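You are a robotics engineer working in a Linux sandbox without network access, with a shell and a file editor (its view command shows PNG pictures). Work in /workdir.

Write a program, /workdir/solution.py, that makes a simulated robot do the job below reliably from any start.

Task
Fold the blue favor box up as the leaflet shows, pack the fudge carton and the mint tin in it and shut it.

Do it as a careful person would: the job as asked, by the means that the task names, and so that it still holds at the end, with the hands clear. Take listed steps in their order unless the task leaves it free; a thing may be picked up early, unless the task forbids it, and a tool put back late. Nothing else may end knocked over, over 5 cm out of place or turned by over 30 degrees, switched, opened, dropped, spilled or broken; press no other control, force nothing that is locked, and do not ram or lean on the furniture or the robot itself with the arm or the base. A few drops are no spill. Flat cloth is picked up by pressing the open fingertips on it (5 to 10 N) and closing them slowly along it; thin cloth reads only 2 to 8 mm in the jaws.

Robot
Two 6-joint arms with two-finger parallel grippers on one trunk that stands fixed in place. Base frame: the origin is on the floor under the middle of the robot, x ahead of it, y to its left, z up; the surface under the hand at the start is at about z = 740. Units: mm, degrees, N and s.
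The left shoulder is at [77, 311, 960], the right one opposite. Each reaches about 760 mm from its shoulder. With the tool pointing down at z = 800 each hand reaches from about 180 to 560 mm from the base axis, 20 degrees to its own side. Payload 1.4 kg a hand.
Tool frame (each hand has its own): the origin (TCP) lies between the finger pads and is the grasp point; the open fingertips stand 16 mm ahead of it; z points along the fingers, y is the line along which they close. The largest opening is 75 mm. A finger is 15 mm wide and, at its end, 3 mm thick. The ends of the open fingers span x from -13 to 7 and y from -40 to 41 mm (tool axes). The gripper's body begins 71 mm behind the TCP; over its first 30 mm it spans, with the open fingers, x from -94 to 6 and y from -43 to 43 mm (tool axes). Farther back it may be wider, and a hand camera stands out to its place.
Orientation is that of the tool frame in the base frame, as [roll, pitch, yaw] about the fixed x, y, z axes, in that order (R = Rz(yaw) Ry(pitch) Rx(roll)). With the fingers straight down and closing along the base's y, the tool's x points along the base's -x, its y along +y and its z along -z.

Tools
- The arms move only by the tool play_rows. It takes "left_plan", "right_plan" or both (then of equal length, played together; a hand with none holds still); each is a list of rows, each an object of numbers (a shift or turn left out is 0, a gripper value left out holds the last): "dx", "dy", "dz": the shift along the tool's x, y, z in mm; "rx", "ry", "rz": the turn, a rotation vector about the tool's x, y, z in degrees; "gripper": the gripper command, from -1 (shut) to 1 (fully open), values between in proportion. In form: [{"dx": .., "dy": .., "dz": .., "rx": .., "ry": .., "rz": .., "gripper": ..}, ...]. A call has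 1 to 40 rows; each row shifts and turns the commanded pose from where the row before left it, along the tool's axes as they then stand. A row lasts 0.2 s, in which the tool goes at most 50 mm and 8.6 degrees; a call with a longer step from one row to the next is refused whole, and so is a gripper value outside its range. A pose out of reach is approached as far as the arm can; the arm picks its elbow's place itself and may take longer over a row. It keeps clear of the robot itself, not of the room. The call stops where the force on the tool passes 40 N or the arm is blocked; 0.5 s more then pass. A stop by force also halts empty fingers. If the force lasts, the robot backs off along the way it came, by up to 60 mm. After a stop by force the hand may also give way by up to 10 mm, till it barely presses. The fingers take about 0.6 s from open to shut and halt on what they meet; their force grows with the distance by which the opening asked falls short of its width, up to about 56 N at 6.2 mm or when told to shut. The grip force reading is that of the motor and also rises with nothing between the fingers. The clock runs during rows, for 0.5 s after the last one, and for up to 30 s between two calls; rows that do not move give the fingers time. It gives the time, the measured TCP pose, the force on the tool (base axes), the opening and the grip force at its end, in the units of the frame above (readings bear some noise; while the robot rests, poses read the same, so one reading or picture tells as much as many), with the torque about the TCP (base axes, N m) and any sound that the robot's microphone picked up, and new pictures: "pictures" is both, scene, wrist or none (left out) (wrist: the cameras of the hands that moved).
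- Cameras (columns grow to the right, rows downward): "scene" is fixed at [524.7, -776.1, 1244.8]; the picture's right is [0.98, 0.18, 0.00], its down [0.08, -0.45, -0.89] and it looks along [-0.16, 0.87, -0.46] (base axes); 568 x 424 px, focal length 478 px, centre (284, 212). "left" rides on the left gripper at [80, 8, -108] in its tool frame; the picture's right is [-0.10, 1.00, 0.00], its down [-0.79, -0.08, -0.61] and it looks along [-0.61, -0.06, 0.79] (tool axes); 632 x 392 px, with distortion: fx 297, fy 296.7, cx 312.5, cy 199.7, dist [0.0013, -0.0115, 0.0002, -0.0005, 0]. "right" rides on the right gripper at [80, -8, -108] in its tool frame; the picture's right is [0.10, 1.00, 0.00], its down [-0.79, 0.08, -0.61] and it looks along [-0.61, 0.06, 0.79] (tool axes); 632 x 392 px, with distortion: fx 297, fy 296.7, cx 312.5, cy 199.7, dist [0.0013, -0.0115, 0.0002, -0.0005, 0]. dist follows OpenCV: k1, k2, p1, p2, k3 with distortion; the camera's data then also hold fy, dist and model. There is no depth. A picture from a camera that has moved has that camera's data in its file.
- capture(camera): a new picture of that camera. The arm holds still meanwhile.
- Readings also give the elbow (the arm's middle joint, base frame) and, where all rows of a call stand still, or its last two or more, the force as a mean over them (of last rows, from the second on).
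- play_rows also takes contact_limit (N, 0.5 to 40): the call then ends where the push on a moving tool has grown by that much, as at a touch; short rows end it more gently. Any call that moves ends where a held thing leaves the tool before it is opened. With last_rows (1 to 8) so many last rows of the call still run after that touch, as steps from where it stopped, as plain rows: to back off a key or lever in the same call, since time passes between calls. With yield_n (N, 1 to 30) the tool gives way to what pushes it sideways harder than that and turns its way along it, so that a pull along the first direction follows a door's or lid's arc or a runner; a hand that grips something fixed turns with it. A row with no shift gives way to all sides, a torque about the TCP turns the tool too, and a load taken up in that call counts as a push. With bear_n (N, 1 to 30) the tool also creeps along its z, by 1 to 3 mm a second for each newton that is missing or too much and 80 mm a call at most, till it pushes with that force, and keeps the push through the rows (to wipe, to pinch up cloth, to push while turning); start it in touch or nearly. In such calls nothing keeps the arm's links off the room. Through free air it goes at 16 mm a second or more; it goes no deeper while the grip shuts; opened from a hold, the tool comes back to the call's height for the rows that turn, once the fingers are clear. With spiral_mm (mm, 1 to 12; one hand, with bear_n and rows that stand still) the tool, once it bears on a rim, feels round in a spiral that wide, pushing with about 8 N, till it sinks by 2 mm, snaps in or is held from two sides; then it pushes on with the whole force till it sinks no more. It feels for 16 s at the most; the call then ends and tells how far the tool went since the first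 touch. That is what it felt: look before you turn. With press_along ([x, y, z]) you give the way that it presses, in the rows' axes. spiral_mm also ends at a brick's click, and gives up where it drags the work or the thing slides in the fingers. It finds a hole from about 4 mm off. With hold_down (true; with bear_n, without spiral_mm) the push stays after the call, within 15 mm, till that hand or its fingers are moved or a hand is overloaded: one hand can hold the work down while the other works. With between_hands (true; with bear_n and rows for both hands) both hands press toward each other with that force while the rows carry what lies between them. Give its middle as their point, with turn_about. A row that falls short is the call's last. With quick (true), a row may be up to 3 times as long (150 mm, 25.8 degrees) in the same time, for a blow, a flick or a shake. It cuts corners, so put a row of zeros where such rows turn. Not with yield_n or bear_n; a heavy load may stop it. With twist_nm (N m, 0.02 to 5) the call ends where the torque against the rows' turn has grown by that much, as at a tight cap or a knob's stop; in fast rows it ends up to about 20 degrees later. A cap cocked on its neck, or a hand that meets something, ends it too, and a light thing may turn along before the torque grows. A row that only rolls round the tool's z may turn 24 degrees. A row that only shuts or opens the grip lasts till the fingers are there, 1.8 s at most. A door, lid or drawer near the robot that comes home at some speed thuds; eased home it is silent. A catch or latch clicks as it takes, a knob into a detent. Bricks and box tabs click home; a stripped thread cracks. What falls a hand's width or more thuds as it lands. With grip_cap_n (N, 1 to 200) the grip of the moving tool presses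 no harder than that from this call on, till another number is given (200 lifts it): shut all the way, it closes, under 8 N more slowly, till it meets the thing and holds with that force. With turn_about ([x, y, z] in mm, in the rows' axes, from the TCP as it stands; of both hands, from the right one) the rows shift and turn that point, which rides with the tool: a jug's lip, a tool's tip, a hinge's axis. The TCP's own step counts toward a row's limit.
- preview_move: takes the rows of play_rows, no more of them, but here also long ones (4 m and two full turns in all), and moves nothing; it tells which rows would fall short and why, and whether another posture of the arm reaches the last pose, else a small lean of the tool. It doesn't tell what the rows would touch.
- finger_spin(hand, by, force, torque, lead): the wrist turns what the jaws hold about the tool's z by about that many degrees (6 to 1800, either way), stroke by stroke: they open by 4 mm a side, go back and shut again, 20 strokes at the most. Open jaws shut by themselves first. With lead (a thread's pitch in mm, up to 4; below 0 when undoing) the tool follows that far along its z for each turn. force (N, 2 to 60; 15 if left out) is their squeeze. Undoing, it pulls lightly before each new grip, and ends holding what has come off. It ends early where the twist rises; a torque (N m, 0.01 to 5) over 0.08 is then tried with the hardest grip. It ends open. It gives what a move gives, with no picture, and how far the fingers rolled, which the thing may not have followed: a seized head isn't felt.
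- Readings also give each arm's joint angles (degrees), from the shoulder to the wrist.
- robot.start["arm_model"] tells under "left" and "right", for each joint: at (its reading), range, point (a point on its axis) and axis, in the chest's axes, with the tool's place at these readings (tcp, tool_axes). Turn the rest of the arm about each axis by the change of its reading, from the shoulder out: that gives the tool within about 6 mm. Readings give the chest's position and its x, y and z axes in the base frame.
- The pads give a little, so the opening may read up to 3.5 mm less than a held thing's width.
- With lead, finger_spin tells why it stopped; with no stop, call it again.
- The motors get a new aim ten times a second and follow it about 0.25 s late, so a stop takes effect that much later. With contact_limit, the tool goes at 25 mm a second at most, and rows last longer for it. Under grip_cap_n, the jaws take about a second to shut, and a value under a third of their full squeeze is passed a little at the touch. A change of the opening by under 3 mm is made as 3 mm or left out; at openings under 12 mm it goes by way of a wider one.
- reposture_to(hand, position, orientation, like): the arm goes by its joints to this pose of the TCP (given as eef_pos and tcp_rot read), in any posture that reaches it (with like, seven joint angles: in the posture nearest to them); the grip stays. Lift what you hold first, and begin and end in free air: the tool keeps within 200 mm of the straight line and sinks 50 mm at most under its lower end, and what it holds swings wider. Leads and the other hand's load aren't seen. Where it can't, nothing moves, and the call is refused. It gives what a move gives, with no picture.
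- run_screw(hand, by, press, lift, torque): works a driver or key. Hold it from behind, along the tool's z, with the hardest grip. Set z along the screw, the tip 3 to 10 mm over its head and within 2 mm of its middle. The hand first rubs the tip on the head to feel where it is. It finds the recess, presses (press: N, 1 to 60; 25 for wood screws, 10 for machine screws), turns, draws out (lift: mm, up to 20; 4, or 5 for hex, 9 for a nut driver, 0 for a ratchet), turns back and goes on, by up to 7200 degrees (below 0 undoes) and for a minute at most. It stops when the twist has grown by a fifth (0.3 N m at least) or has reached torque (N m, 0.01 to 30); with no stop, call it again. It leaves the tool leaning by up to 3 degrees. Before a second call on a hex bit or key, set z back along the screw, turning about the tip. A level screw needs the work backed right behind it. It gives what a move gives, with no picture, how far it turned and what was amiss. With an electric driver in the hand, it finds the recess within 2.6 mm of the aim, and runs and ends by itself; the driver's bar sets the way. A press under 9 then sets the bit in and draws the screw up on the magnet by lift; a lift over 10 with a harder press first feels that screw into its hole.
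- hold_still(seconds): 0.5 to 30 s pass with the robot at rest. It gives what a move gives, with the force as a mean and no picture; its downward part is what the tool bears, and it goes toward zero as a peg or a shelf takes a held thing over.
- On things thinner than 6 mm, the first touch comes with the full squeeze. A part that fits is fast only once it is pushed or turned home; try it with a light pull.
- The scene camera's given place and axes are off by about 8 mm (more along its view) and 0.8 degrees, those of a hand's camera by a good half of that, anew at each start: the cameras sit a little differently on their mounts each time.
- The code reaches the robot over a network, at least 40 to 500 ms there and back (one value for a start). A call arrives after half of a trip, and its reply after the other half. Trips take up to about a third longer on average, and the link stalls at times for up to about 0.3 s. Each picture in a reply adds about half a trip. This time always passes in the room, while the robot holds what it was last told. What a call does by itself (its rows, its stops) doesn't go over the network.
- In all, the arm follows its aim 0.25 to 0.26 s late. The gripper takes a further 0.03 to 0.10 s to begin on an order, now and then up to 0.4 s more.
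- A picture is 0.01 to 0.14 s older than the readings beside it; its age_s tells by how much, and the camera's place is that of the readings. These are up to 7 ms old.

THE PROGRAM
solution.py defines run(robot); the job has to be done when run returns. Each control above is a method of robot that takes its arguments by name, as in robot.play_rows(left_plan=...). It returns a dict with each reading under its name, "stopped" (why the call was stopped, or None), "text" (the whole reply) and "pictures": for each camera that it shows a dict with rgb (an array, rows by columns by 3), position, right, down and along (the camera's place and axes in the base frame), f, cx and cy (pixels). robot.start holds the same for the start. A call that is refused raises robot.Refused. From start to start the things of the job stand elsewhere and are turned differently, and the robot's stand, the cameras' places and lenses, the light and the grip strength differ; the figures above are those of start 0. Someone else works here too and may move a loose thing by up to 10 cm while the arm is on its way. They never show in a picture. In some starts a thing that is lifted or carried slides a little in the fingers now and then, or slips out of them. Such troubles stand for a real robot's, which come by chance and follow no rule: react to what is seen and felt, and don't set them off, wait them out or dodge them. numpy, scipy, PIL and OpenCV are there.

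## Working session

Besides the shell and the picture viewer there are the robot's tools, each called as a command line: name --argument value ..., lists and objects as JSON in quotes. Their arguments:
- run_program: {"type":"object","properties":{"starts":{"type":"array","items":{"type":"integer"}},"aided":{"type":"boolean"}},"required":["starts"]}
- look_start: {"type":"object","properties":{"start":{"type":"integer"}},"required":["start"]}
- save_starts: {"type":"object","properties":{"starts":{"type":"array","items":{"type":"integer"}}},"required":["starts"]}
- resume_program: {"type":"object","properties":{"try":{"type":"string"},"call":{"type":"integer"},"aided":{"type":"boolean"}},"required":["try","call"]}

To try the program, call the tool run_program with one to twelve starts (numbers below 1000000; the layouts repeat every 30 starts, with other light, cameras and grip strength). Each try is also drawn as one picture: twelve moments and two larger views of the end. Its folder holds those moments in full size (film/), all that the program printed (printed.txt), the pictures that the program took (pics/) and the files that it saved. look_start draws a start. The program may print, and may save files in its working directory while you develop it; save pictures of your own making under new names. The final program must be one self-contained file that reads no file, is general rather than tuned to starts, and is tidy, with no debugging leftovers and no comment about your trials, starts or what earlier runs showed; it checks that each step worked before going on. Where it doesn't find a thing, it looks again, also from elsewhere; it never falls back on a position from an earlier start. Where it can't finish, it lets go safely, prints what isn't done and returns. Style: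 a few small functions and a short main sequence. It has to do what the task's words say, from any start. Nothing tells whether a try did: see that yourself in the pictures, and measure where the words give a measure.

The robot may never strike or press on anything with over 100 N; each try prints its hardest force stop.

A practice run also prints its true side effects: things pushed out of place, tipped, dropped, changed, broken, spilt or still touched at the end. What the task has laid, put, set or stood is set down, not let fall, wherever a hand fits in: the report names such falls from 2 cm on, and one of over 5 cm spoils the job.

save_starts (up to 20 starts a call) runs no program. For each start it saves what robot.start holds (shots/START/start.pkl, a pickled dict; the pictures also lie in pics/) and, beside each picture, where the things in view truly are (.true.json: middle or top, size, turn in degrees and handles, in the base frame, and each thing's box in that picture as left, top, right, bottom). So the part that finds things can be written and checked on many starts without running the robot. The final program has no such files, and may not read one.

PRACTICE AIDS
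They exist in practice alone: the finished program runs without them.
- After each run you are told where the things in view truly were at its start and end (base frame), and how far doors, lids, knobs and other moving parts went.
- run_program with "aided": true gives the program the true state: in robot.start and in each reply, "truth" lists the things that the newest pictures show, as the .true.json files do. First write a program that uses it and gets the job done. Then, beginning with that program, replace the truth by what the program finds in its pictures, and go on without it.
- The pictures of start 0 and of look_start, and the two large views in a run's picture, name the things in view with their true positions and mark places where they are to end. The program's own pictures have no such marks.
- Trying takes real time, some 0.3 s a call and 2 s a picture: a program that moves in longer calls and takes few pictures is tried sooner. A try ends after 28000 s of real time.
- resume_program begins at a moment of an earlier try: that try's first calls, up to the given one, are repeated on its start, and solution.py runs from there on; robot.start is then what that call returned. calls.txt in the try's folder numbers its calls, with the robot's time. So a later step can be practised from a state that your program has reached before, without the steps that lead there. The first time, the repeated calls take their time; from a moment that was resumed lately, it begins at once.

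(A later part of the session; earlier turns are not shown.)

```bash
cd /workdir; ls; wc -l src/*; cat src/a_base.py src/b_card.py
```

```text
body.py
cal0.py
cal1.py
core.py
d1.py
d2.py
d3.py
d4.py
d5.py
dev0.py
dry.py
dry2.py
fit0.py
kc.py
kin.py
lg.sh
lib0.py
lib1.py
lib2.py
mk.sh
mont.py
pics
runs
shots
solution.py
src
start0
steps.py
t.py
t2.py
t3.py
t4.py
t5.py
t6.py
t7.py
t8.py
t9.py
v
   65 src/a_base.py
   86 src/b_card.py
  130 src/c_arm.py
  222 src/d_sight.py
  126 src/e_rig.py
  187 src/f_prep.py
  161 src/g_fold.py
  110 src/h_shut.py
   55 src/i_main.py
 1142 total
"""Folds the blue favor box, packs the fudge carton and the mint tin in it and shuts it.

Units are mm, degrees and N. The card is followed with the hand cameras, whose pictures also
calibrate the arms. Folded card springs back, so each crease is bent well past its angle and held.
"""
import re
from collections import namedtuple
from contextlib import suppress

import cv2
import numpy as np
from scipy.ndimage import binary_fill_holes, map_coordinates
from scipy.spatial.transform import Rotation

X, Y, Z = np.eye(3)
ZERO = np.zeros(3)
DOWN = np.diag([-1., 1, -1])  # the tool's axes with the fingers straight down
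TIP = np.array([0, 0, 16.])  # between the fingertips, in tool axes
TABLE = 740.
SIDES = {'left': 1, 'right': -1}


class Failed(Exception):
    """A step did not go as it should."""


# ---------------------------------------------------------------- geometry

def cos(angle):
    return np.cos(np.radians(angle))


def sin(angle):
    return np.sin(np.radians(angle))


def wrap(angle, period=360):
    return (angle + period / 2) % period - period / 2


def heading(vector):
    return np.degrees(np.arctan2(vector[1], vector[0]))


def unit(vectors):
    return vectors / (np.linalg.norm(vectors, axis=-1, keepdims=True) + 1e-12)


def rot(axis, angle):
    x, y, z = axis
    cross = np.array([[0, -z, y], [z, 0, -x], [-y, x, 0]])
    return np.eye(3) + sin(angle) * cross + (1 - cos(angle)) * cross @ cross


def turned(vector):
    return rot(unit(vector), np.linalg.norm(vector))


def rotvec(matrix):
    return Rotation.from_matrix(matrix).as_rotvec(degrees=True)


def between(start, end, count):
    return np.linspace(start, end, count + 1)[1:]


# ---------------------------------------------------------------- the card

def across(u0, u1, v0, v1=None):
    return [(u0, -v0), (u1, -(v1 or v0)), (u1, v1 or v0), (u0, v0)]


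# Each panel's parent and outline on the flat blank: u runs from the base's middle toward the front
# wall, v along that wall. The edge from the last corner to the first is the panel's hinge.
OUTLINES = {
    'base': (None, across(-61.5, 61.5, 86.5)),
    'front wall': ('base', across(61.5, 112.75, 86.5)),
    'wall top': ('front wall', across(112.75, 119.6, 83)),
    'inner wall': ('wall top', across(119.6, 168, 82.5)),
    'back wall': ('base', across(-61.5, -112.5, 86)),
    'lid': ('back wall', across(-112.5, -225.6, 82)),
    'lid flap': ('lid', across(-225.6, -270, 79, 66)),
    **{f'{side} {name}': (parent.format(side), [(u, -sign * v) for u, v in corners])
       for side, sign in SIDES.items() for name, parent, corners in (
           ('side', 'base', [(-58, 86.5), (-58, 137.8), (58, 137.8), (58, 86.5)]),
           ('front ear', '{} side', [(58, 88.5), (118, 88.5), (118, 126), (100, 136), (58, 136)]),
           ('back ear', '{} side', [(-58, 88.5), (-116, 88.5), (-116, 126), (-98, 136), (-58, 136)]),
           ('lid wing', 'lid', [(-115, 82), (-126, 100), (-145, 116), (-168, 126.5), (-203, 126.5), (-219, 82)]),
           ('tab', 'inner wall', [(160, 32), (171, 32), (171, 65), (160, 65)]))}}
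NAMES = list(OUTLINES)


class Card:
    """The blank as hinged slabs, 3 mm thick, with sample points on their rims and faces."""

    def __init__(self):
        self.planes = np.tile([0, 0, 1, 1.5], (len(NAMES), 8, 1))
        self.planes[:, 1, 2] = -1
        edges = []
        for i, (_, corners) in enumerate(OUTLINES.values()):
            ends = np.c_[corners, np.zeros(len(corners))]
            for k, (a, b) in enumerate(zip(np.roll(ends, 1, 0), ends), 2):
                out = unit(np.cross(b - a, Z))
                out *= np.sign(out @ (a - ends.mean(0)))
                self.planes[i, k] = *out, out @ a
                edges.append((i, k, a, b, out))
        self.hinges = [(a, np.cross(Z, out)) for _, k, a, _, out in edges if k == 2]
        self.blue, rims = np.ones((len(NAMES), 8), bool), []
        for i, k, a, b, out in edges:
            self.blue[i, k] = self.covers((a + b) / 2 + out).any()  # cut edges show the brown core
            slit = not self.blue[i, k] and self.covers((a + b) / 2 + 4 * out).any()
            count = 0 if slit else int(np.linalg.norm(b - a) / 7)
            rims += [(i, *(a + (b - a) * (j + .5) / count + z * Z), *unit(b - a))
                     for j in range(count) for z in (-1.5, 1.5)]
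        self.rims = np.array(rims)
        self.faces = np.array([(i, u, v, 0.) for u in range(-266, 172, 16) for v in range(-132, 133, 22)
                               for i in np.flatnonzero(self.covers([u, v, 0]))])

    def covers(self, point):
        return (self.planes[..., :3] @ point <= self.planes[..., 3]).all(1)

    def places(self, pose, angles):
        """Every panel's turn and shift, for the box's x, y and heading and its hinge angles."""
        turns, shifts = [rot(Z, pose[2])], [np.array([pose[0], pose[1], TABLE + 1.5])]
        for name, (point, axis), angle in list(zip(NAMES, self.hinges, angles))[1:]:
            parent = NAMES.index(OUTLINES[name][0])
            turns.append(turns[parent] @ rot(axis, angle))
            shifts.append(shifts[parent] + (turns[parent] - turns[-1]) @ point)
        return np.array(turns), np.array(shifts)

    @staticmethod
    def put(samples, places):
        panel = samples[:, 0].astype(int)
        return np.einsum('nij,nj->ni', places[0][panel], samples[:, 1:4]) + places[1][panel]

    def cast(self, eye, rays, places):
        """How far each ray goes to the card, and whether it meets blue there."""
        normals = self.planes[..., :3] @ places[0].transpose(0, 2, 1)
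        room = self.planes[..., 3] - np.einsum('pkj,pj->pk', normals, eye - places[1])
        slope = (rays @ normals.reshape(-1, 3).T).reshape(len(rays), *room.shape) + 1e-12
        reach = room / slope
        entries = np.where(slope < 0, reach, 0)
        depth = entries.max(2)
        depth[(depth >= np.where(slope > 0, reach, np.inf).min(2))] = np.inf
        ray, panel = np.arange(len(rays)), depth.argmin(1)
        depth = depth[ray, panel]
        return depth, self.blue[panel, entries[ray, panel].argmax(1)] & np.isfinite(depth)


CARD = Card()
```

```bash
cd /workdir; cat src/c_arm.py src/d_sight.py
```

```text
# ---------------------------------------------------------------- the arms

# A waypoint: a point of the tool, the tool's axes, the force to push with, the jaws' opening.
Way = namedtuple('Way', 'point axes force opening', defaults=(ZERO, None))


class Arm:
    """One arm's kinematics. Its commands lead the soft joints by their friction and their give."""
    STIFFNESS = np.radians([80, 80, 80, 10, 10, 10])  # N m per degree
    FRICTION = np.array([.35, 1.5, .9, 1.5, 1.2, .8])  # degrees by which each joint trails
    SAG = np.array([0, 0, .1, -.5, 0, 0])
    BACKLASH = np.array([.15, .06, .03, .08, .08, .06])

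    def __init__(self, start, side):
        model, joints = start['arm_model'][side], [0, 1, 3, 4, 5, 6]
        chest, chest_axes = np.array(start['chest position']), np.array(start['chest axes'])
        self.side, self.sign = side, SIDES[side]
        self.home, self.range = np.array(model['at'])[joints], np.array(model['range'])[joints]
        self.pivots = np.array(model['point'])[joints] @ chest_axes + chest
        self.axes = unit(np.array(model['axis'])[joints] @ chest_axes)
        self.tcp = np.array(model['tcp']) @ chest_axes + chest
        self.tool = Rotation.from_matrix((np.array(model['tool_axes']) @ chest_axes).T).as_matrix()
        self.errors, self.lag, self.way = np.zeros(12), np.zeros((2, 6)), np.zeros(6)
        self.point, self.opening = TIP, 75
        self.read(start)
        self.restart()

    def read(self, reply):
        self.joints = np.delete(reply[self.side + '_joint angles'], 2)
        self.width = reply[self.side + '_width']
        axes = Rotation.from_euler('xyz', reply[self.side + '_tcp_rot'], degrees=True).as_matrix()
        self.reading = np.array(reply[self.side + '_eef_pos']), axes

    def restart(self):
        """Takes up the commands from where the arm is, as the robot does after a stop."""
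        self.sent, self.goal = self.reading, Way(*self.pose())
        self.wanted, self.anchor, self.command = (self.joints.copy() for _ in range(3))

    def chain(self, joints, errors=np.zeros(12)):
        """The TCP, the tool's axes and each joint's pivot and axis, given the joints' and the foot's errors."""
        turn, pivots, axes = turned(errors[9:]), [], []
        shift = errors[6:9] + self.pivots[0] - turn @ self.pivots[0]
        for pivot, axis, angle in zip(self.pivots, self.axes, joints + errors[:6] - self.home):
            pivots.append(turn @ pivot + shift)
            axes.append(turn @ axis)
            turn = turn @ rot(axis, angle)
            shift = pivots[-1] - turn @ pivot
        return turn @ self.tcp + shift, turn @ self.tool, np.array(pivots), np.array(axes)

    def pose(self):
        tcp, tool = self.chain(self.joints - self.BACKLASH * self.way, self.errors)[:2]
        return tcp + tool @ self.point, tool

    def use(self, point):
        """Waypoints refer to this point of the tool from now on."""
        self.goal = self.goal._replace(point=self.goal.point + self.goal.axes @ (point - self.point))
        self.point = np.array(point, float)

    def solve(self, way, joints):
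        """The joint readings nearest to these that reach the waypoint, and the miss."""
        low, high = self.range[:, 0] + [5, 5, 12, 4, 4, 3], self.range[:, 1] - 4
        for _ in range(40):
            tcp, tool, pivots, axes = self.chain(joints - self.BACKLASH * self.way, self.errors)
            miss = np.r_[(way.point - way.axes @ self.point - tcp) / 200, np.radians(rotvec(way.axes @ tool.T))]
            if np.linalg.norm(miss) < 2e-4:
                break
            jacobian = np.c_[np.cross(axes, tcp - pivots) / 200, axes].T
            step = jacobian.T @ np.linalg.solve(jacobian @ jacobian.T + 1e-3 * np.eye(6), miss)
            joints = np.clip(joints + np.degrees(step) / max(1, 2 * np.abs(step).max()), low, high)
        return joints, 200 * np.linalg.norm(miss)

    def margin(self, way):
        """How many degrees the joints keep from their limits at a waypoint."""
        bearing = heading(way.point - self.pivots[0])
        roll = np.clip(self.sign * wrap(heading(-way.axes[:, 0]) - bearing), -110, 110)
        joints, miss = self.solve(way, np.array([-self.sign * bearing, 45, 80, 60, 90, roll]))
        return min(*(joints - self.range[:, 0]), *(self.range[:, 1] - joints), joints[2] - 20) - miss

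    def lead(self):
        friction = self.FRICTION.copy()
        friction[1] = .35 + .0037 * np.hypot(*(self.goal.point - self.pivots[0])[:2])
        return self.SAG + friction * self.way + np.where(self.way > 0, self.lag[1], self.lag[0])

    def count(self, way, speed, turn):
        """The number of rows to a waypoint."""
        return int(np.ceil(max(1, np.linalg.norm(way.point - self.goal.point) / speed,
                               np.linalg.norm(rotvec(self.goal.axes.T @ way.axes)) / turn,
                               np.linalg.norm(way.force - self.goal.force) / 3)))

    def advance(self, way, share):
        """Takes the goal a share of the way on; gives the joint command and the opening."""
        point, axes, force, _ = self.goal
        self.goal = Way(point + (way.point - point) * share, axes @ turned(rotvec(axes.T @ way.axes) * share),
                        force + (way.force - force) * share)
        self.wanted, miss = self.solve(self.goal, self.wanted)
        if miss > 8:
            raise Failed(f'the {self.side} hand cannot reach {self.goal.point.round()}')
        moved = np.abs(self.wanted - self.anchor) > .12
        self.way[moved], self.anchor[moved] = np.sign(self.wanted - self.anchor)[moved], self.wanted[moved]
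        tcp, tool, pivots, axes = self.chain(self.wanted)
        torques = np.cross(axes, tcp + tool @ self.point - pivots) @ self.goal.force / 1000
        self.command = self.wanted + self.lead() + torques / self.STIFFNESS
        if way.opening is None:
            return self.command, None
        self.opening += (way.opening - self.opening) * share
        return self.command, self.opening

    def nudge(self):
        """Learns from where the joints came to rest in free air, and commands what is missing."""
        miss, before = self.wanted - self.joints, self.lead()
        used = (self.way > 0).astype(int), np.arange(6)
        self.lag[used] = np.clip(self.lag[used] + miss, -self.FRICTION, self.FRICTION)
        short = np.abs(miss) > [.15, .15, .15, .3, .3, .6]
        self.way[short], self.anchor = np.sign(miss[short]), self.wanted.copy()
        self.command = self.command + np.where(short, self.lead() - before, 0)
        return self.command, None

    def rows(self, command, opening):
        """The rows that take the commanded pose to that of these joint angles."""
        point, axes = self.sent
        self.sent = self.chain(np.clip(command, self.range[:, 0] + 1, self.range[:, 1] - 1))[:2]
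        shift, turn = self.sent[0] - point, rotvec(axes.T @ self.sent[1])
        count = int(np.ceil(max(1, np.linalg.norm(shift) / 49, np.linalg.norm(turn) / 8.5)))
        steps = [np.r_[shift @ axes @ turned(turn * i / count), turn] / count for i in range(count)]
        rows = [dict(zip(('dx', 'dy', 'dz', 'rx', 'ry', 'rz'), step.tolist())) for step in steps]
        if opening is not None:
            rows[-1]['gripper'] = float(np.clip(opening / 37.5 - 1, -1, 1))
        return rows


# ---------------------------------------------------------------- sight

LABELS = {'mint tin': (50, 50, 78), 'fudge carton': (55, 36, 95)}  # length, width, per cent of that rectangle


class View:
    """One picture, with its colours sorted and the camera's place."""

    def __init__(self, picture, arm):
        self.lens, self.arm, self.joints = picture, arm, arm.joints - arm.BACKLASH * arm.way
        self.rgb = cv2.GaussianBlur(picture['rgb'].astype(np.float32), (0, 0), .7)
        self.contrast = self.rgb[..., 2] - self.rgb[..., 0]
        self.blue = self.contrast / (self.rgb[..., 2] + self.rgb[..., 0] + 30)
        grey = cv2.morphologyEx(np.uint8(np.abs(self.blue - .02) < .12), cv2.MORPH_OPEN, np.ones((7, 7)))
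        self.hidden = cv2.dilate(grey, np.ones((7, 7))).astype(np.float32)  # the robot, mostly
        self.cover = np.where(self.blue > .2, 1, self.hidden - 1)
        axes = Rotation.from_matrix(np.array([picture[k] for k in ('right', 'down', 'along')]).T).as_matrix()
        tcp, tool = arm.reading
        self.mount = (picture['position'] - tcp) @ tool, tool.T @ axes

    def aim(self, errors):
        """Places the camera, given the errors of the arm and of the camera's mount."""
        self.tcp, self.tool = self.arm.chain(self.joints, errors[:12])[:2]
        self.eye = self.tcp + self.tool @ (self.mount[0] + errors[12:15])
        self.axes = self.tool @ turned(errors[15:]) @ self.mount[1]

    def project(self, points):
        local, lens = (points - self.eye) @ self.axes, self.lens
        x, y = np.moveaxis(local[..., :2] / np.maximum(local[..., 2:], 1e-3), -1, 0)
        k1, k2, p1, p2, k3 = lens.get('dist', [0] * 5)
        r2 = np.minimum(x * x + y * y, 2.5)
        scale = 1 + r2 * (k1 + r2 * (k2 + r2 * k3))
        x, y = x * scale + 2 * p1 * x * y + p2 * (r2 + 2 * x * x), y * scale + 2 * p2 * x * y + p1 * (r2 + 2 * y * y)
        return np.stack([lens['f'] * x + lens['cx'], lens.get('fy', lens['f']) * y + lens['cy']], -1)

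    @staticmethod
    def sample(image, pixels, outside=0., order=1):
        return map_coordinates(image, [pixels[..., 1], pixels[..., 0]], order=order, cval=outside)

    def edges(self, rims, places, reach):
        """The rim samples at which blue should end in this picture, and where it does so nearby.

        Gives those samples, their pixels, the direction out of the blue and the offset (or nan)."""
        points = CARD.put(rims, places)
        shown = self.sample(self.hidden, self.project(points), 1) == 0
        rims, points = rims[shown], points[shown]
        rays, distance = unit(points - self.eye), np.linalg.norm(points - self.eye, axis=1)
        along = np.einsum('nij,nj->ni', places[0][rims[:, 0].astype(int)], rims[:, 4:])
        aside = unit(np.cross(rays, along)) * 1.2 / self.lens['f']
        (depth1, blue1), (depth2, blue2) = (CARD.cast(self.eye, rays + k * aside, places) for k in (1, -1))
        shown = (blue1 != blue2) & (CARD.cast(self.eye, rays, places)[0] > distance - 2)
        pixels = self.project(points[shown])
        out = unit(self.project(self.eye + (rays + aside * np.where(blue1, -1, 1)[:, None])[shown]) - pixels)
        steps = np.arange(-reach - 2, reach + 2.1, .5)
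        line = pixels[:, None] + steps[:, None] * out[:, None]
        blue, contrast = self.sample(self.blue, line), self.sample(self.contrast, line)
        drop = contrast[:, 2:-6] - contrast[:, 6:-2]
        valid = (blue[:, :-8] > .2) & (blue[:, :-8] - blue[:, 7:-1] > .17) & (drop > 8)
        valid &= self.sample(self.hidden, line[:, 8:], 1) == 0
        best = (valid * drop * np.exp(-(steps[4:-4] / reach) ** 2)).argmax(1)
        weights = np.maximum(drop, 1e-3) ** 4 * (np.abs(np.arange(drop.shape[1]) - best[:, None]) <= 3)
        offsets = np.where(valid.any(1), weights @ steps[4:-4] / weights.sum(1), np.nan)
        return rims[shown], pixels, out, offsets

    def find(self, name):
        """How well the pale label of the tin or the carton shows (less is better), and its x, y and heading."""
        grid = np.stack(np.meshgrid(np.arange(180, 700, 1.5), np.arange(-660, 660, 1.5), [TABLE + 19]), -1)[:, :, 0]
        pixels = self.project(grid)
        blue, light = self.sample(self.blue, pixels, .05), self.sample(self.rgb.max(2), pixels)
        found, disc = [(np.inf, 0, 0, 0)], cv2.getStructuringElement(cv2.MORPH_ELLIPSE, (7, 7))
        for level in np.arange(-.26, 0, .03):
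            pale = (blue > level) & (blue < .18) & (light > .6 * np.median(light[np.abs(blue - .05) > .15]))
            pale = binary_fill_holes(cv2.morphologyEx(np.uint8(pale), cv2.MORPH_CLOSE, disc[1:-1, 1:-1]))
            pale = cv2.morphologyEx(np.uint8(pale), cv2.MORPH_OPEN, disc)
            for contour in cv2.findContours(pale, cv2.RETR_EXTERNAL, cv2.CHAIN_APPROX_NONE)[0]:
                middle, size, angle = cv2.minAreaRect(contour)
                shape = 1.5 * max(size) + 1.5, 1.5 * min(size) + 1.5, 100 * cv2.contourArea(contour) / (np.prod(size) + 1)
                misfit, angle = np.abs(np.subtract(shape, LABELS[name])) @ [1, 1, .5], angle + 90 * (size[0] < size[1])
                spokes = np.c_[cos(angle + np.arange(0, 360, 10)), sin(angle + np.arange(0, 360, 10))]
                label = np.median(self.sample(blue, middle + 9 * spokes))
                around = self.sample(blue, middle + 24 * spokes) - label
                yellow = around[[-1, 0, 1, 17, 18, 19]] < -.26
                if misfit < 15 and np.mean(np.abs(around) > .08) > .75 and abs(label) < .18:
                    if yellow.all() if name == 'fudge carton' else np.mean(around < -.3) < .15:
                        found.append((misfit, *(grid[0, 0, :2] + 1.5 * np.array(middle)), angle))
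        return min(found)


class Sight:
    """A running estimate of the box's place, its hinge angles and the errors of both arms."""
    POSE, ANGLES = slice(0, 3), slice(3, 3 + len(NAMES))
    # For each arm: the errors of its joints, foot and camera mount, then what the posture adds to the joints'.
    ERRORS = dict(zip(SIDES, ANGLES.stop + np.arange(48).reshape(2, 24)))
    LASTING = [1, 1.2, 1.2, 3, 1.5, 2.5, 10, 3, 3, .5, .8, .1, 5, 4, 6, .4, .4, .4]
    PASSING = [.1, .12, .12, .25, .25, .3]

    def __init__(self):
        spread = np.r_[300, 300, 90, np.ones(len(NAMES)), (self.LASTING + self.PASSING) * 2]
        self.state, self.covariance = np.zeros(len(spread)), np.diag(spread ** 2)
        self.random = np.random.default_rng(0)

    def __getitem__(self, name):
        return self.state[3 + NAMES.index(name)]

    def __setitem__(self, name, angle):
        self.state[3 + NAMES.index(name)] = angle

    def forget(self, indices, spread):
        self.covariance[indices], self.covariance[:, indices] = 0, 0
        self.covariance[indices, indices] = np.square(spread)

    def loosen(self, views, moved):
        """Allows for what has changed since the last pictures."""
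        self.covariance[self.POSE, self.POSE] += np.diag([moved, moved, moved / 3]) ** 2
        self.forget(np.arange(3, self.ANGLES.stop), np.clip(np.abs(self.state[self.ANGLES]) / 3, .2, 6))
        for view in views:
            passing = self.ERRORS[view.arm.side][18:]
            self.state[passing] = 0
            self.forget(passing, self.PASSING)

    def errors(self, state, arm):
        errors = state[self.ERRORS[arm.side]]
        return np.r_[errors[:6] + errors[18:], errors[6:18]]

    def arrange(self, state, views):
        for view in views:
            view.aim(self.errors(state, view.arm))
        return CARD.places(state[self.POSE], state[self.ANGLES])

    def search(self, views, around, spread):
        """The state whose place of the box, within a spread, best covers the blue in the pictures."""
        self.arrange(self.state, views)
        u, v, z = CARD.put(CARD.faces, CARD.places(ZERO, self.state[self.ANGLES])).T
        poses = around + self.random.uniform(-1, 1, (20 * spread[0] + 500, 3)) * spread
        for step in (20, 12, 7, 4, 2):
            x, y, turn = poses.T[..., None]
            points = np.stack([x + u * cos(turn) - v * sin(turn), y + u * sin(turn) + v * cos(turn), z + 0 * x], -1)
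            scores = sum(view.sample(view.cover, view.project(points), order=0).sum(1) for view in views)
            best = poses[np.argsort(-scores)[:40]]
            poses = np.r_[best, np.repeat(best, 15, 0) + self.random.normal(0, step, (600, 3)) * [1, 1, .4]]
        return np.r_[best[0], self.state[3:]]

    def scan(self, state, views, name):
        """The angle of one hinge that the pictures bear out best."""
        index, state, scores = NAMES.index(name), state.copy(), {}
        for angle in range(-45, 150, 3):
            state[3 + index] = angle
            places = self.arrange(state, views)
            faces = CARD.put(CARD.faces[CARD.faces[:, 0] == index], places)
            scores[angle] = 0
            for view in views:
                offsets = view.edges(CARD.rims[CARD.rims[:, 0] == index], places, 4)[3]
                scores[angle] += np.sum(np.nan_to_num(np.exp(-offsets ** 2 / 6)) - .25)
                scores[angle] += np.minimum(view.sample(view.cover, view.project(faces)), 0).sum()
        return max(scores, key=scores.get)

    def settle(self, state, misses, noise):
        """One Gauss-Newton step toward the likeliest state; gives it and its covariance."""
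        miss = misses(state)
        slopes = np.array([misses(state + step) - miss for step in np.eye(len(state)) * .01]).T / .01
        weights = 1 / (noise ** 2 + 4 * miss ** 2)
        known = np.linalg.inv(self.covariance)
        covariance = np.linalg.inv(slopes.T * weights @ slopes + known)
        return state - covariance @ (slopes.T @ (weights * miss) + known @ (state - self.state)), covariance

    def fit(self, state, views, reaches):
        """Draws the model onto the pictures' edges; gives it, its covariance and the share that matches."""
        for reach in reaches:
            places = self.arrange(state, views)
            found = [view.edges(CARD.rims, places, reach) for view in views]
            offsets = np.concatenate([edge[3] for edge in found])

            def misses(trial):
                places = self.arrange(trial, views)
                moves = [np.sum((view.project(CARD.put(rims, places)) - pixels) * out, 1)
                         for view, (rims, pixels, out, _) in zip(views, found)]
                return (np.concatenate(moves) - offsets)[np.isfinite(offsets)]
            state, covariance = self.settle(state, misses, .5 + reach / 2)
        return state, covariance, np.sum(np.abs(offsets) < 1.5) / (len(offsets) + 10)


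    def guesses(self, views):
        """States from which to start a fit, in rounds that trust the last estimate less and less."""
        yield [self.state, self.search(views, self.state[self.POSE], (40, 40, 12))]
        yield [self.search(views, (430, 0, turn), (200, 350, 30)) for turn in range(0, 360, 60)]

    def observe(self, views, moved, folded=()):
        """Updates the estimate from pictures; folded names the hinges whose angles are in doubt."""
        self.loosen(views, moved)
        for guesses in self.guesses(views):
            state = max((self.fit(guess, views, (24, 14, 8, 4)) for guess in guesses), key=lambda fit: fit[2])[0]
            for name in folded:
                self[name] = state[3 + NAMES.index(name)] = self.scan(state, views, name)
                self.forget([3 + NAMES.index(name)], 6)
            if np.abs(state - self.state)[self.POSE].max() > 25:
                self.state[self.POSE] = state[self.POSE]
                self.forget([0, 1, 2], [30, 30, 10])
            state, covariance, self.match = self.fit(state, views, (8, 4, 3))
            if self.match > .55:
                self.state, self.covariance = state, covariance
                return True
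        return False

    def sight_fingers(self, views):
        """Calibrates a camera's mount by the open fingertips, which stay dark in all of its pictures."""
        view, light = views[0], np.max([view.rgb for view in views], axis=(0, 3))

        def tips(state):
            self.arrange(state, [view])
            return view.project(view.tcp + np.array([[5.2, -39.6, 15.5], [5.2, 39.6, 15.5]]) @ view.tool.T)
        seen = []
        for left, top in np.round(tips(self.state) - 25).astype(int):
            window = cv2.resize(light[top:top + 60, left:left + 50], None, fx=4, fy=4, interpolation=cv2.INTER_CUBIC)
            dark = window < (np.percentile(window, 5) + np.median(window[:60])) / 2
            labels, stats = cv2.connectedComponentsWithStats(np.uint8(dark))[1:3]
            rows, columns = np.nonzero(labels == 1 + stats[1:, cv2.CC_STAT_AREA].argmax())
            seen.append((left - .4 + columns[rows < rows.min() + 6].mean() / 4, top - .5 + rows.min() / 4))
        state = self.state
        for noise in (20, 5, 1, .4):
            state, covariance = self.settle(state, lambda trial: (tips(trial) - seen).ravel(), noise)
        self.state, self.covariance = state, covariance
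```

```bash
cd /workdir; cat src/e_rig.py src/f_prep.py
```

```text
# ---------------------------------------------------------------- the robot

LOOKOUTS = (350, 150, 180, 0), (340, 350, 180, 0), (330, 190, 160, -40), (400, 200, 170, 30)


class Rig:
    """Moves both arms through waypoints and keeps the estimate of the box up to date."""

    def __init__(self, robot):
        self.robot, self.sight, self.clicks = robot, Sight(), 0
        self.left, self.right = self.arms = [Arm(robot.start, side) for side in SIDES]

    def take(self, reply):
        for arm in self.arms:
            arm.read(reply)
        self.clicks += sum(line.count('click') for line in reply['text'].splitlines() if 'heard' in line)
        return reply

    def play(self, ticks, **options):
        """Plays ticks, each of which gives some arms a joint command and an opening."""
        arms, done = {arm for tick in ticks for arm in tick}, 0
        while done < len(ticks):
            plans, origins = {arm: [] for arm in arms}, []
            while done < len(ticks) and len(origins) < 32:
                for arm, order in ticks[done].items():
                    plans[arm] += arm.rows(*order)
                origins += [done] * max(1, max(map(len, plans.values())) - len(origins))
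                for rows in plans.values():
                    rows += [{'dx': 0.} for _ in range(len(origins) - len(rows))]
                done += 1
            reply = self.take(self.robot.play_rows(**{a.side + '_plan': p for a, p in plans.items()}, **options))
            stop = reply['stopped'] or 'out of reach' in reply['text'] and 'a hand could not follow its path'
            if stop and 'left the tool' in stop:  # the caller checks what it holds; the rest is played again
                row = re.search(r'row (\d+)', stop)
                done, arms = origins[min(int(row[1]), len(origins)) - 1 if row else -1], self.arms
                for arm in arms:
                    arm.sent = arm.reading
                    ticks[done][arm] = next((t[arm] for t in ticks[done::-1] if arm in t), (arm.command, None))
            elif stop:
                for arm in self.arms:
                    arm.restart()
                raise Failed(stop)

    def move(self, paths, speed=20, turn=6, rest=1, fix=0):
        """Takes each arm through its waypoints at so many mm and degrees a row; fix trims the end."""
        ticks = []
        for stage in range(max(map(len, paths.values()))):
            ways = {arm: path[stage] for arm, path in paths.items() if stage < len(path)}
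            count = max(arm.count(way, speed, turn) for arm, way in ways.items())
            ticks += [{arm: arm.advance(way, 1 / left) for arm, way in ways.items()} for left in range(count, 0, -1)]
        self.play(ticks + [{} for _ in range(rest)])
        for _ in range(fix):
            self.play([{arm: arm.nudge() for arm in paths}, {}])

    def travel(self, paths, **options):
        self.move(paths, **{'speed': 40, 'turn': 8, 'rest': 0, **options})

    def grip(self, arm, opening, **options):
        arm.opening = opening
        self.play([{arm: (arm.command, opening)}, {}, {}], **options)

    def wait(self, seconds):
        self.take(self.robot.hold_still(seconds=seconds))

    def views(self, arms):
        still = {arm.side + '_plan': [{'dx': 0.}] for arm in arms}
        pictures = self.take(self.robot.play_rows(**still, pictures='wrist'))['pictures']
        views = [View(pictures[arm.side], arm) for arm in arms]
        self.sight.arrange(self.sight.state, views)
        return views

    def learn(self, views, moved, folded=()):
        seen = self.sight.observe(views, moved, folded)
        for arm in self.arms:
            arm.errors = self.sight.errors(self.sight.state, arm)[:12]
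        return seen

    def hover(self, paths):
        """Goes near the card and corrects, by a close look, where the hands stand to it."""
        self.travel(paths, rest=1)
        before = self.sight.state[:3].copy()
        if not self.learn(self.views(list(paths)), 2) or np.abs(self.sight.state[:3] - before).max() > 12:
            raise Failed('the box is not where it was')

    def withdraw(self, arms, height=110):
        """Stops pushing, draws the fingers back along their length and lifts them."""
        paths = {}
        for arm in arms:
            point, axes = arm.goal[:2]
            back = point - axes[:, 2] * np.clip(TABLE + height - point[2], 0, 50)
            paths[arm] = [Way(point, axes), Way(back, axes), Way(np.r_[back[:2], max(back[2], TABLE + height)], axes)]
        self.move(paths, speed=15, rest=0)

    def overlook(self, x=350, y=150, z=180, swing=0):
        """Takes both hands above the table, as mirror images, and gives their pictures."""
        for arm in self.arms:
            arm.use(TIP)
        self.travel({arm: [Way(np.array([x, arm.sign * y, TABLE + z]),
                               rot(Z, arm.sign * swing) @ rot(X, -10 * arm.sign) @ rot(Y, 20) @ DOWN)]
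                     for arm in self.arms}, rest=1)
        return self.views(self.arms)

    def survey(self, folded=()):
        """Finds the box's place and the named hinges' angles from above."""
        for place in LOOKOUTS:
            if self.learn(self.overlook(*place), 15, folded):
                return
        raise Failed('the box is not to be seen')

    def recover(self):
        """Lets go, backs away and gives both arms a known commanded pose again."""
        for arm in self.arms:
            arm.restart()
            self.grip(arm, min(arm.width + 12, 75), grip_cap_n=200)
        for arm in self.arms:
            with suppress(Failed):
                self.withdraw([arm])
        for arm in self.arms:
            point, axes = arm.reading
            angles = Rotation.from_matrix(axes).as_euler('xyz', degrees=True)
            with suppress(self.robot.Refused):
                self.take(self.robot.reposture_to(hand=arm.side, position=point.tolist(), orientation=angles.tolist(),
                                                  like=np.insert(arm.joints, 2, 0).tolist()))
            arm.restart()
            arm.sent = point, axes


class Frame:
    """Axes on the box: x along a hinge, away from the robot, y inward, z up.

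    The hand on the outer side is the worker, the other the holder; the left hand works in a mirror image."""

    def __init__(self, rig, origin, inward):
        self.sight, self.origin, self.inward = rig.sight, np.r_[origin, 0], np.r_[inward, 0]
        mirror = 1 if (rot(Z, self.sight.state[2]) @ self.inward)[1] > 0 else -1
        self.mirror, (self.holder, self.worker) = np.array([1, mirror, 1]), rig.arms[::mirror]

    def place(self):
        x, y, turn = self.sight.state[:3]
        inward = rot(Z, turn) @ self.inward
        return [x, y, TABLE] + rot(Z, turn) @ self.origin, np.c_[np.cross(inward, Z) * self.mirror[1], inward, Z]

    def __call__(self, point, turn=np.eye(3), force=ZERO, opening=None):
        origin, axes = self.place()
        return Way(origin + axes @ point, axes @ turn @ DOWN * self.mirror, axes @ force, opening)

    def where(self, arm):
        origin, axes = self.place()
        return (arm.pose()[0] - origin) @ axes


def lifted(way, height, opening=None):
    return Way(way.point + height * Z, way.axes, ZERO, opening)


# ---------------------------------------------------------------- finding and moving things

def calibrate(rig):
    """Finds the flat blank, and by it and the fingertips the errors of the arms and their cameras."""
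    for arm in rig.arms:
        rig.grip(arm, 75)
    pairs = [rig.overlook(*place) for place in LOOKOUTS]
    for views in zip(*pairs):
        rig.sight.sight_fingers(views)
    views = sorted(sum(pairs, []), key=lambda view: -np.sum(view.blue[:200] > .3))
    seen = [view.arm for view in views if rig.learn([view], 0)]
    if any(arm not in seen for arm in rig.arms):
        raise Failed('the blank is not to be seen')


def locate(rig, name):
    """The x, y and heading of the carton or the tin, and the pictures in which it was found."""
    for place in LOOKOUTS:
        views = rig.overlook(*place)
        misfit, *found = min(view.find(name) for view in views)
        if np.isfinite(misfit):
            return np.array(found)
    raise Failed(f'the {name} is not to be seen')


def grasp_at(arm, name, place):
    """The most upright grasp of a thing that the arm reaches."""
    outward = unit(np.r_[place[:2] - arm.pivots[0][:2], 0])
    along = place[2] if name == 'fudge carton' else heading(outward)
    along = heading(outward) + wrap(along - heading(outward), 180)
    for lean in range(0, 41, 4):
        axes = rot(np.cross(outward, Z), lean) @ rot(Z, along) @ DOWN
        way = Way(np.r_[place[:2], TABLE + 9] + axes[:, 2] * (5 - 18 * abs(axes[2, 1])), axes)
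        if min(arm.margin(way), arm.margin(lifted(way, 70))) > 5:
            return way
    raise Failed(f'the {name} is out of reach')


def pick(rig, name, place):
    """Takes a thing by its sides, after a close look; gives the arm that holds it."""
    arm = rig.left if place[1] > 0 else rig.right
    for _ in range(4):
        rig.travel({arm: [lifted(grasp_at(arm, name, place), 70, 75)]}, rest=1)
        misfit, *seen = rig.views([arm])[0].find(name)
        if np.isinf(misfit):
            break
        shift, place = np.hypot(*(seen - place)[:2]), np.array(seen)
        if shift < 15:
            way = grasp_at(arm, name, place)
            rig.move({arm: [lifted(way, 25), way]}, speed=12, fix=1)
            rig.grip(arm, 0, grip_cap_n=22)
            check_held(arm, name)
            return arm
    raise Failed(f'the {name} is not where it was')


def check_held(arm, name):
    if abs(arm.width - LABELS[name][1]) > 6:
        raise Failed(f'the {name} is not in the {arm.side} hand')


def set_down(rig, arm, name, path):
    """Carries the held thing along a path, sets it down at its end and lets go."""
    for way in path[:-1]:
        rig.move({arm: [way]}, rest=0)
        check_held(arm, name)
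    rig.move({arm: [lifted(path[-1], 8)]}, speed=10, fix=1)
    rig.move({arm: [path[-1]._replace(force=-3 * Z)]}, speed=5)
    rig.grip(arm, arm.width + 12, grip_cap_n=200)
    rig.withdraw([arm])


def is_aside(place):
    return abs(place[1]) > 385 and np.hypot(place[0] - 60, abs(place[1]) - 300) < 465


def set_aside(rig, name):
    """Moves a thing to a bare spot of the table beyond the room that the folding needs."""
    place = locate(rig, name)
    if is_aside(place):
        return True
    view = rig.overlook(*LOOKOUTS[1])[int(place[1] < 0)]
    patch = np.stack(np.meshgrid(np.arange(-60, 61, 10), np.arange(-45, 46, 10), [0]), -1)
    spots = [np.array([x, y * view.arm.sign, TABLE + 4]) for y in (415, 440) for x in (380, 330, 430, 290)]
    spot = max(spots, key=lambda spot: round(np.mean(view.sample(view.cover, view.project(spot + patch)) < 0), 1))
    arm = pick(rig, name, place)
    set_down(rig, arm, name, [lifted(arm.goal, 18), Way(spot + 18 * Z, DOWN), Way(spot, DOWN)])


def off_station(rig, station):
    """How far the box has to be shifted and turned to stand at a station."""
    shift, turn = np.r_[station[:2] - rig.sight.state[:2], 0], wrap(station[2] - rig.sight.state[2])
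    return shift, turn


def drag(rig, station):
    """Slides the flat blank toward a station under the fingertips: with one hand, or with both to turn it."""
    (x, y, now), turn = rig.sight.state[:3], off_station(rig, station)[1]
    middle = np.array([x, y, TABLE + 3]) - 50 * rot(Z, now) @ X
    shift = np.r_[station[:2], TABLE + 3] - 50 * rot(Z, station[2]) @ X - middle
    if np.linalg.norm(shift) > 45:
        turn, spots = 0, {rig.left if middle[1] > 0 else rig.right: ZERO}
    else:
        turn = np.clip(turn, -50, 50)
        spots = {arm: 30 * rot(Z, now) @ X + arm.sign * 100 * rot(Z, -turn / 2) @ Y for arm in rig.arms}
    paths = {}
    for arm, spot in spots.items():
        points = np.array([middle + shift * k + rot(Z, turn * k) @ spot for k in np.linspace(0, 1, 7)])
        pulls = DRAG[1] * unit(np.gradient(points, axis=0)) - DRAG[0] * Z
        axes = rot(X, -DRAG[2] * arm.sign) @ rot(Y, -12) @ DOWN
        paths[arm] = [Way(points[0], axes), Way(points[0], axes, -DRAG[0] * Z)] + [
            Way(point, axes, pull) for point, pull in zip(points[1:], pulls[1:])] + [Way(points[-1], axes, -DRAG[0] * Z)]
    rig.hover({arm: [lifted(path[0], 40, DRAG[3])] for arm, path in paths.items()})
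    rig.move(paths, speed=10)
    rig.withdraw(paths, 60)
    rig.sight.state[:3] = *(middle + shift + 50 * rot(Z, now + turn) @ X)[:2], now + turn


DRAG = 6, 3, 25, 0


def carry(rig, station):
    """Slides the box toward a station by one of its raised sides, as far as one grip allows."""
    (x, y, now), (shift, turn), choices = rig.sight.state[:3], off_station(rig, station), []
    for arm in rig.arms:
        for v, flip in ((-89, 0), (-89, 180), (89, 0), (89, 180)):
            path, margins = [], [np.inf]
            for k in np.linspace(0, 1, 9):
                way = Way([x, y, TABLE + 30] + shift * k + rot(Z, now + turn * k) @ Y * v, rot(Z, now + turn * k + flip) @ DOWN)
                margins.append(arm.margin(lifted(way, 50)))
                if margins[-1] < 6:
                    break
                path.append(way)
            choices.append((len(path), min(margins[:len(path) + 1]), arm, path))
    count, _, arm, path = max(choices, key=lambda choice: choice[:2])
    if count < 2:
        raise Failed('the box is out of reach')
    rig.travel({other: [Way(np.array([300, other.sign * 330, TABLE + 150]), DOWN)] for other in rig.arms if other is not arm})
    rig.hover({arm: [lifted(path[0], 50, 50)]})
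    rig.move({arm: path[:1]}, speed=10, fix=1)
    rig.grip(arm, 0)
    rig.move({arm: path}, speed=10, turn=4, fix=1)
    rig.grip(arm, 50)
    rig.withdraw([arm], 80)
    rig.sight.state[:3] += np.r_[shift[:2], turn] * (count - 1) / 8


def bring(rig, station):
    """Gets the box to the station that suits the next step."""
    for _ in range(12):
        shift, turn = off_station(rig, station)
        if np.linalg.norm(shift) < 18 and abs(turn) < 6:
            return
        flat = min(rig.sight[f'{side} side'] for side in SIDES) < 65
        (drag if flat else carry)(rig, station)
        rig.survey()
    raise Failed('the box does not come to its place')
```

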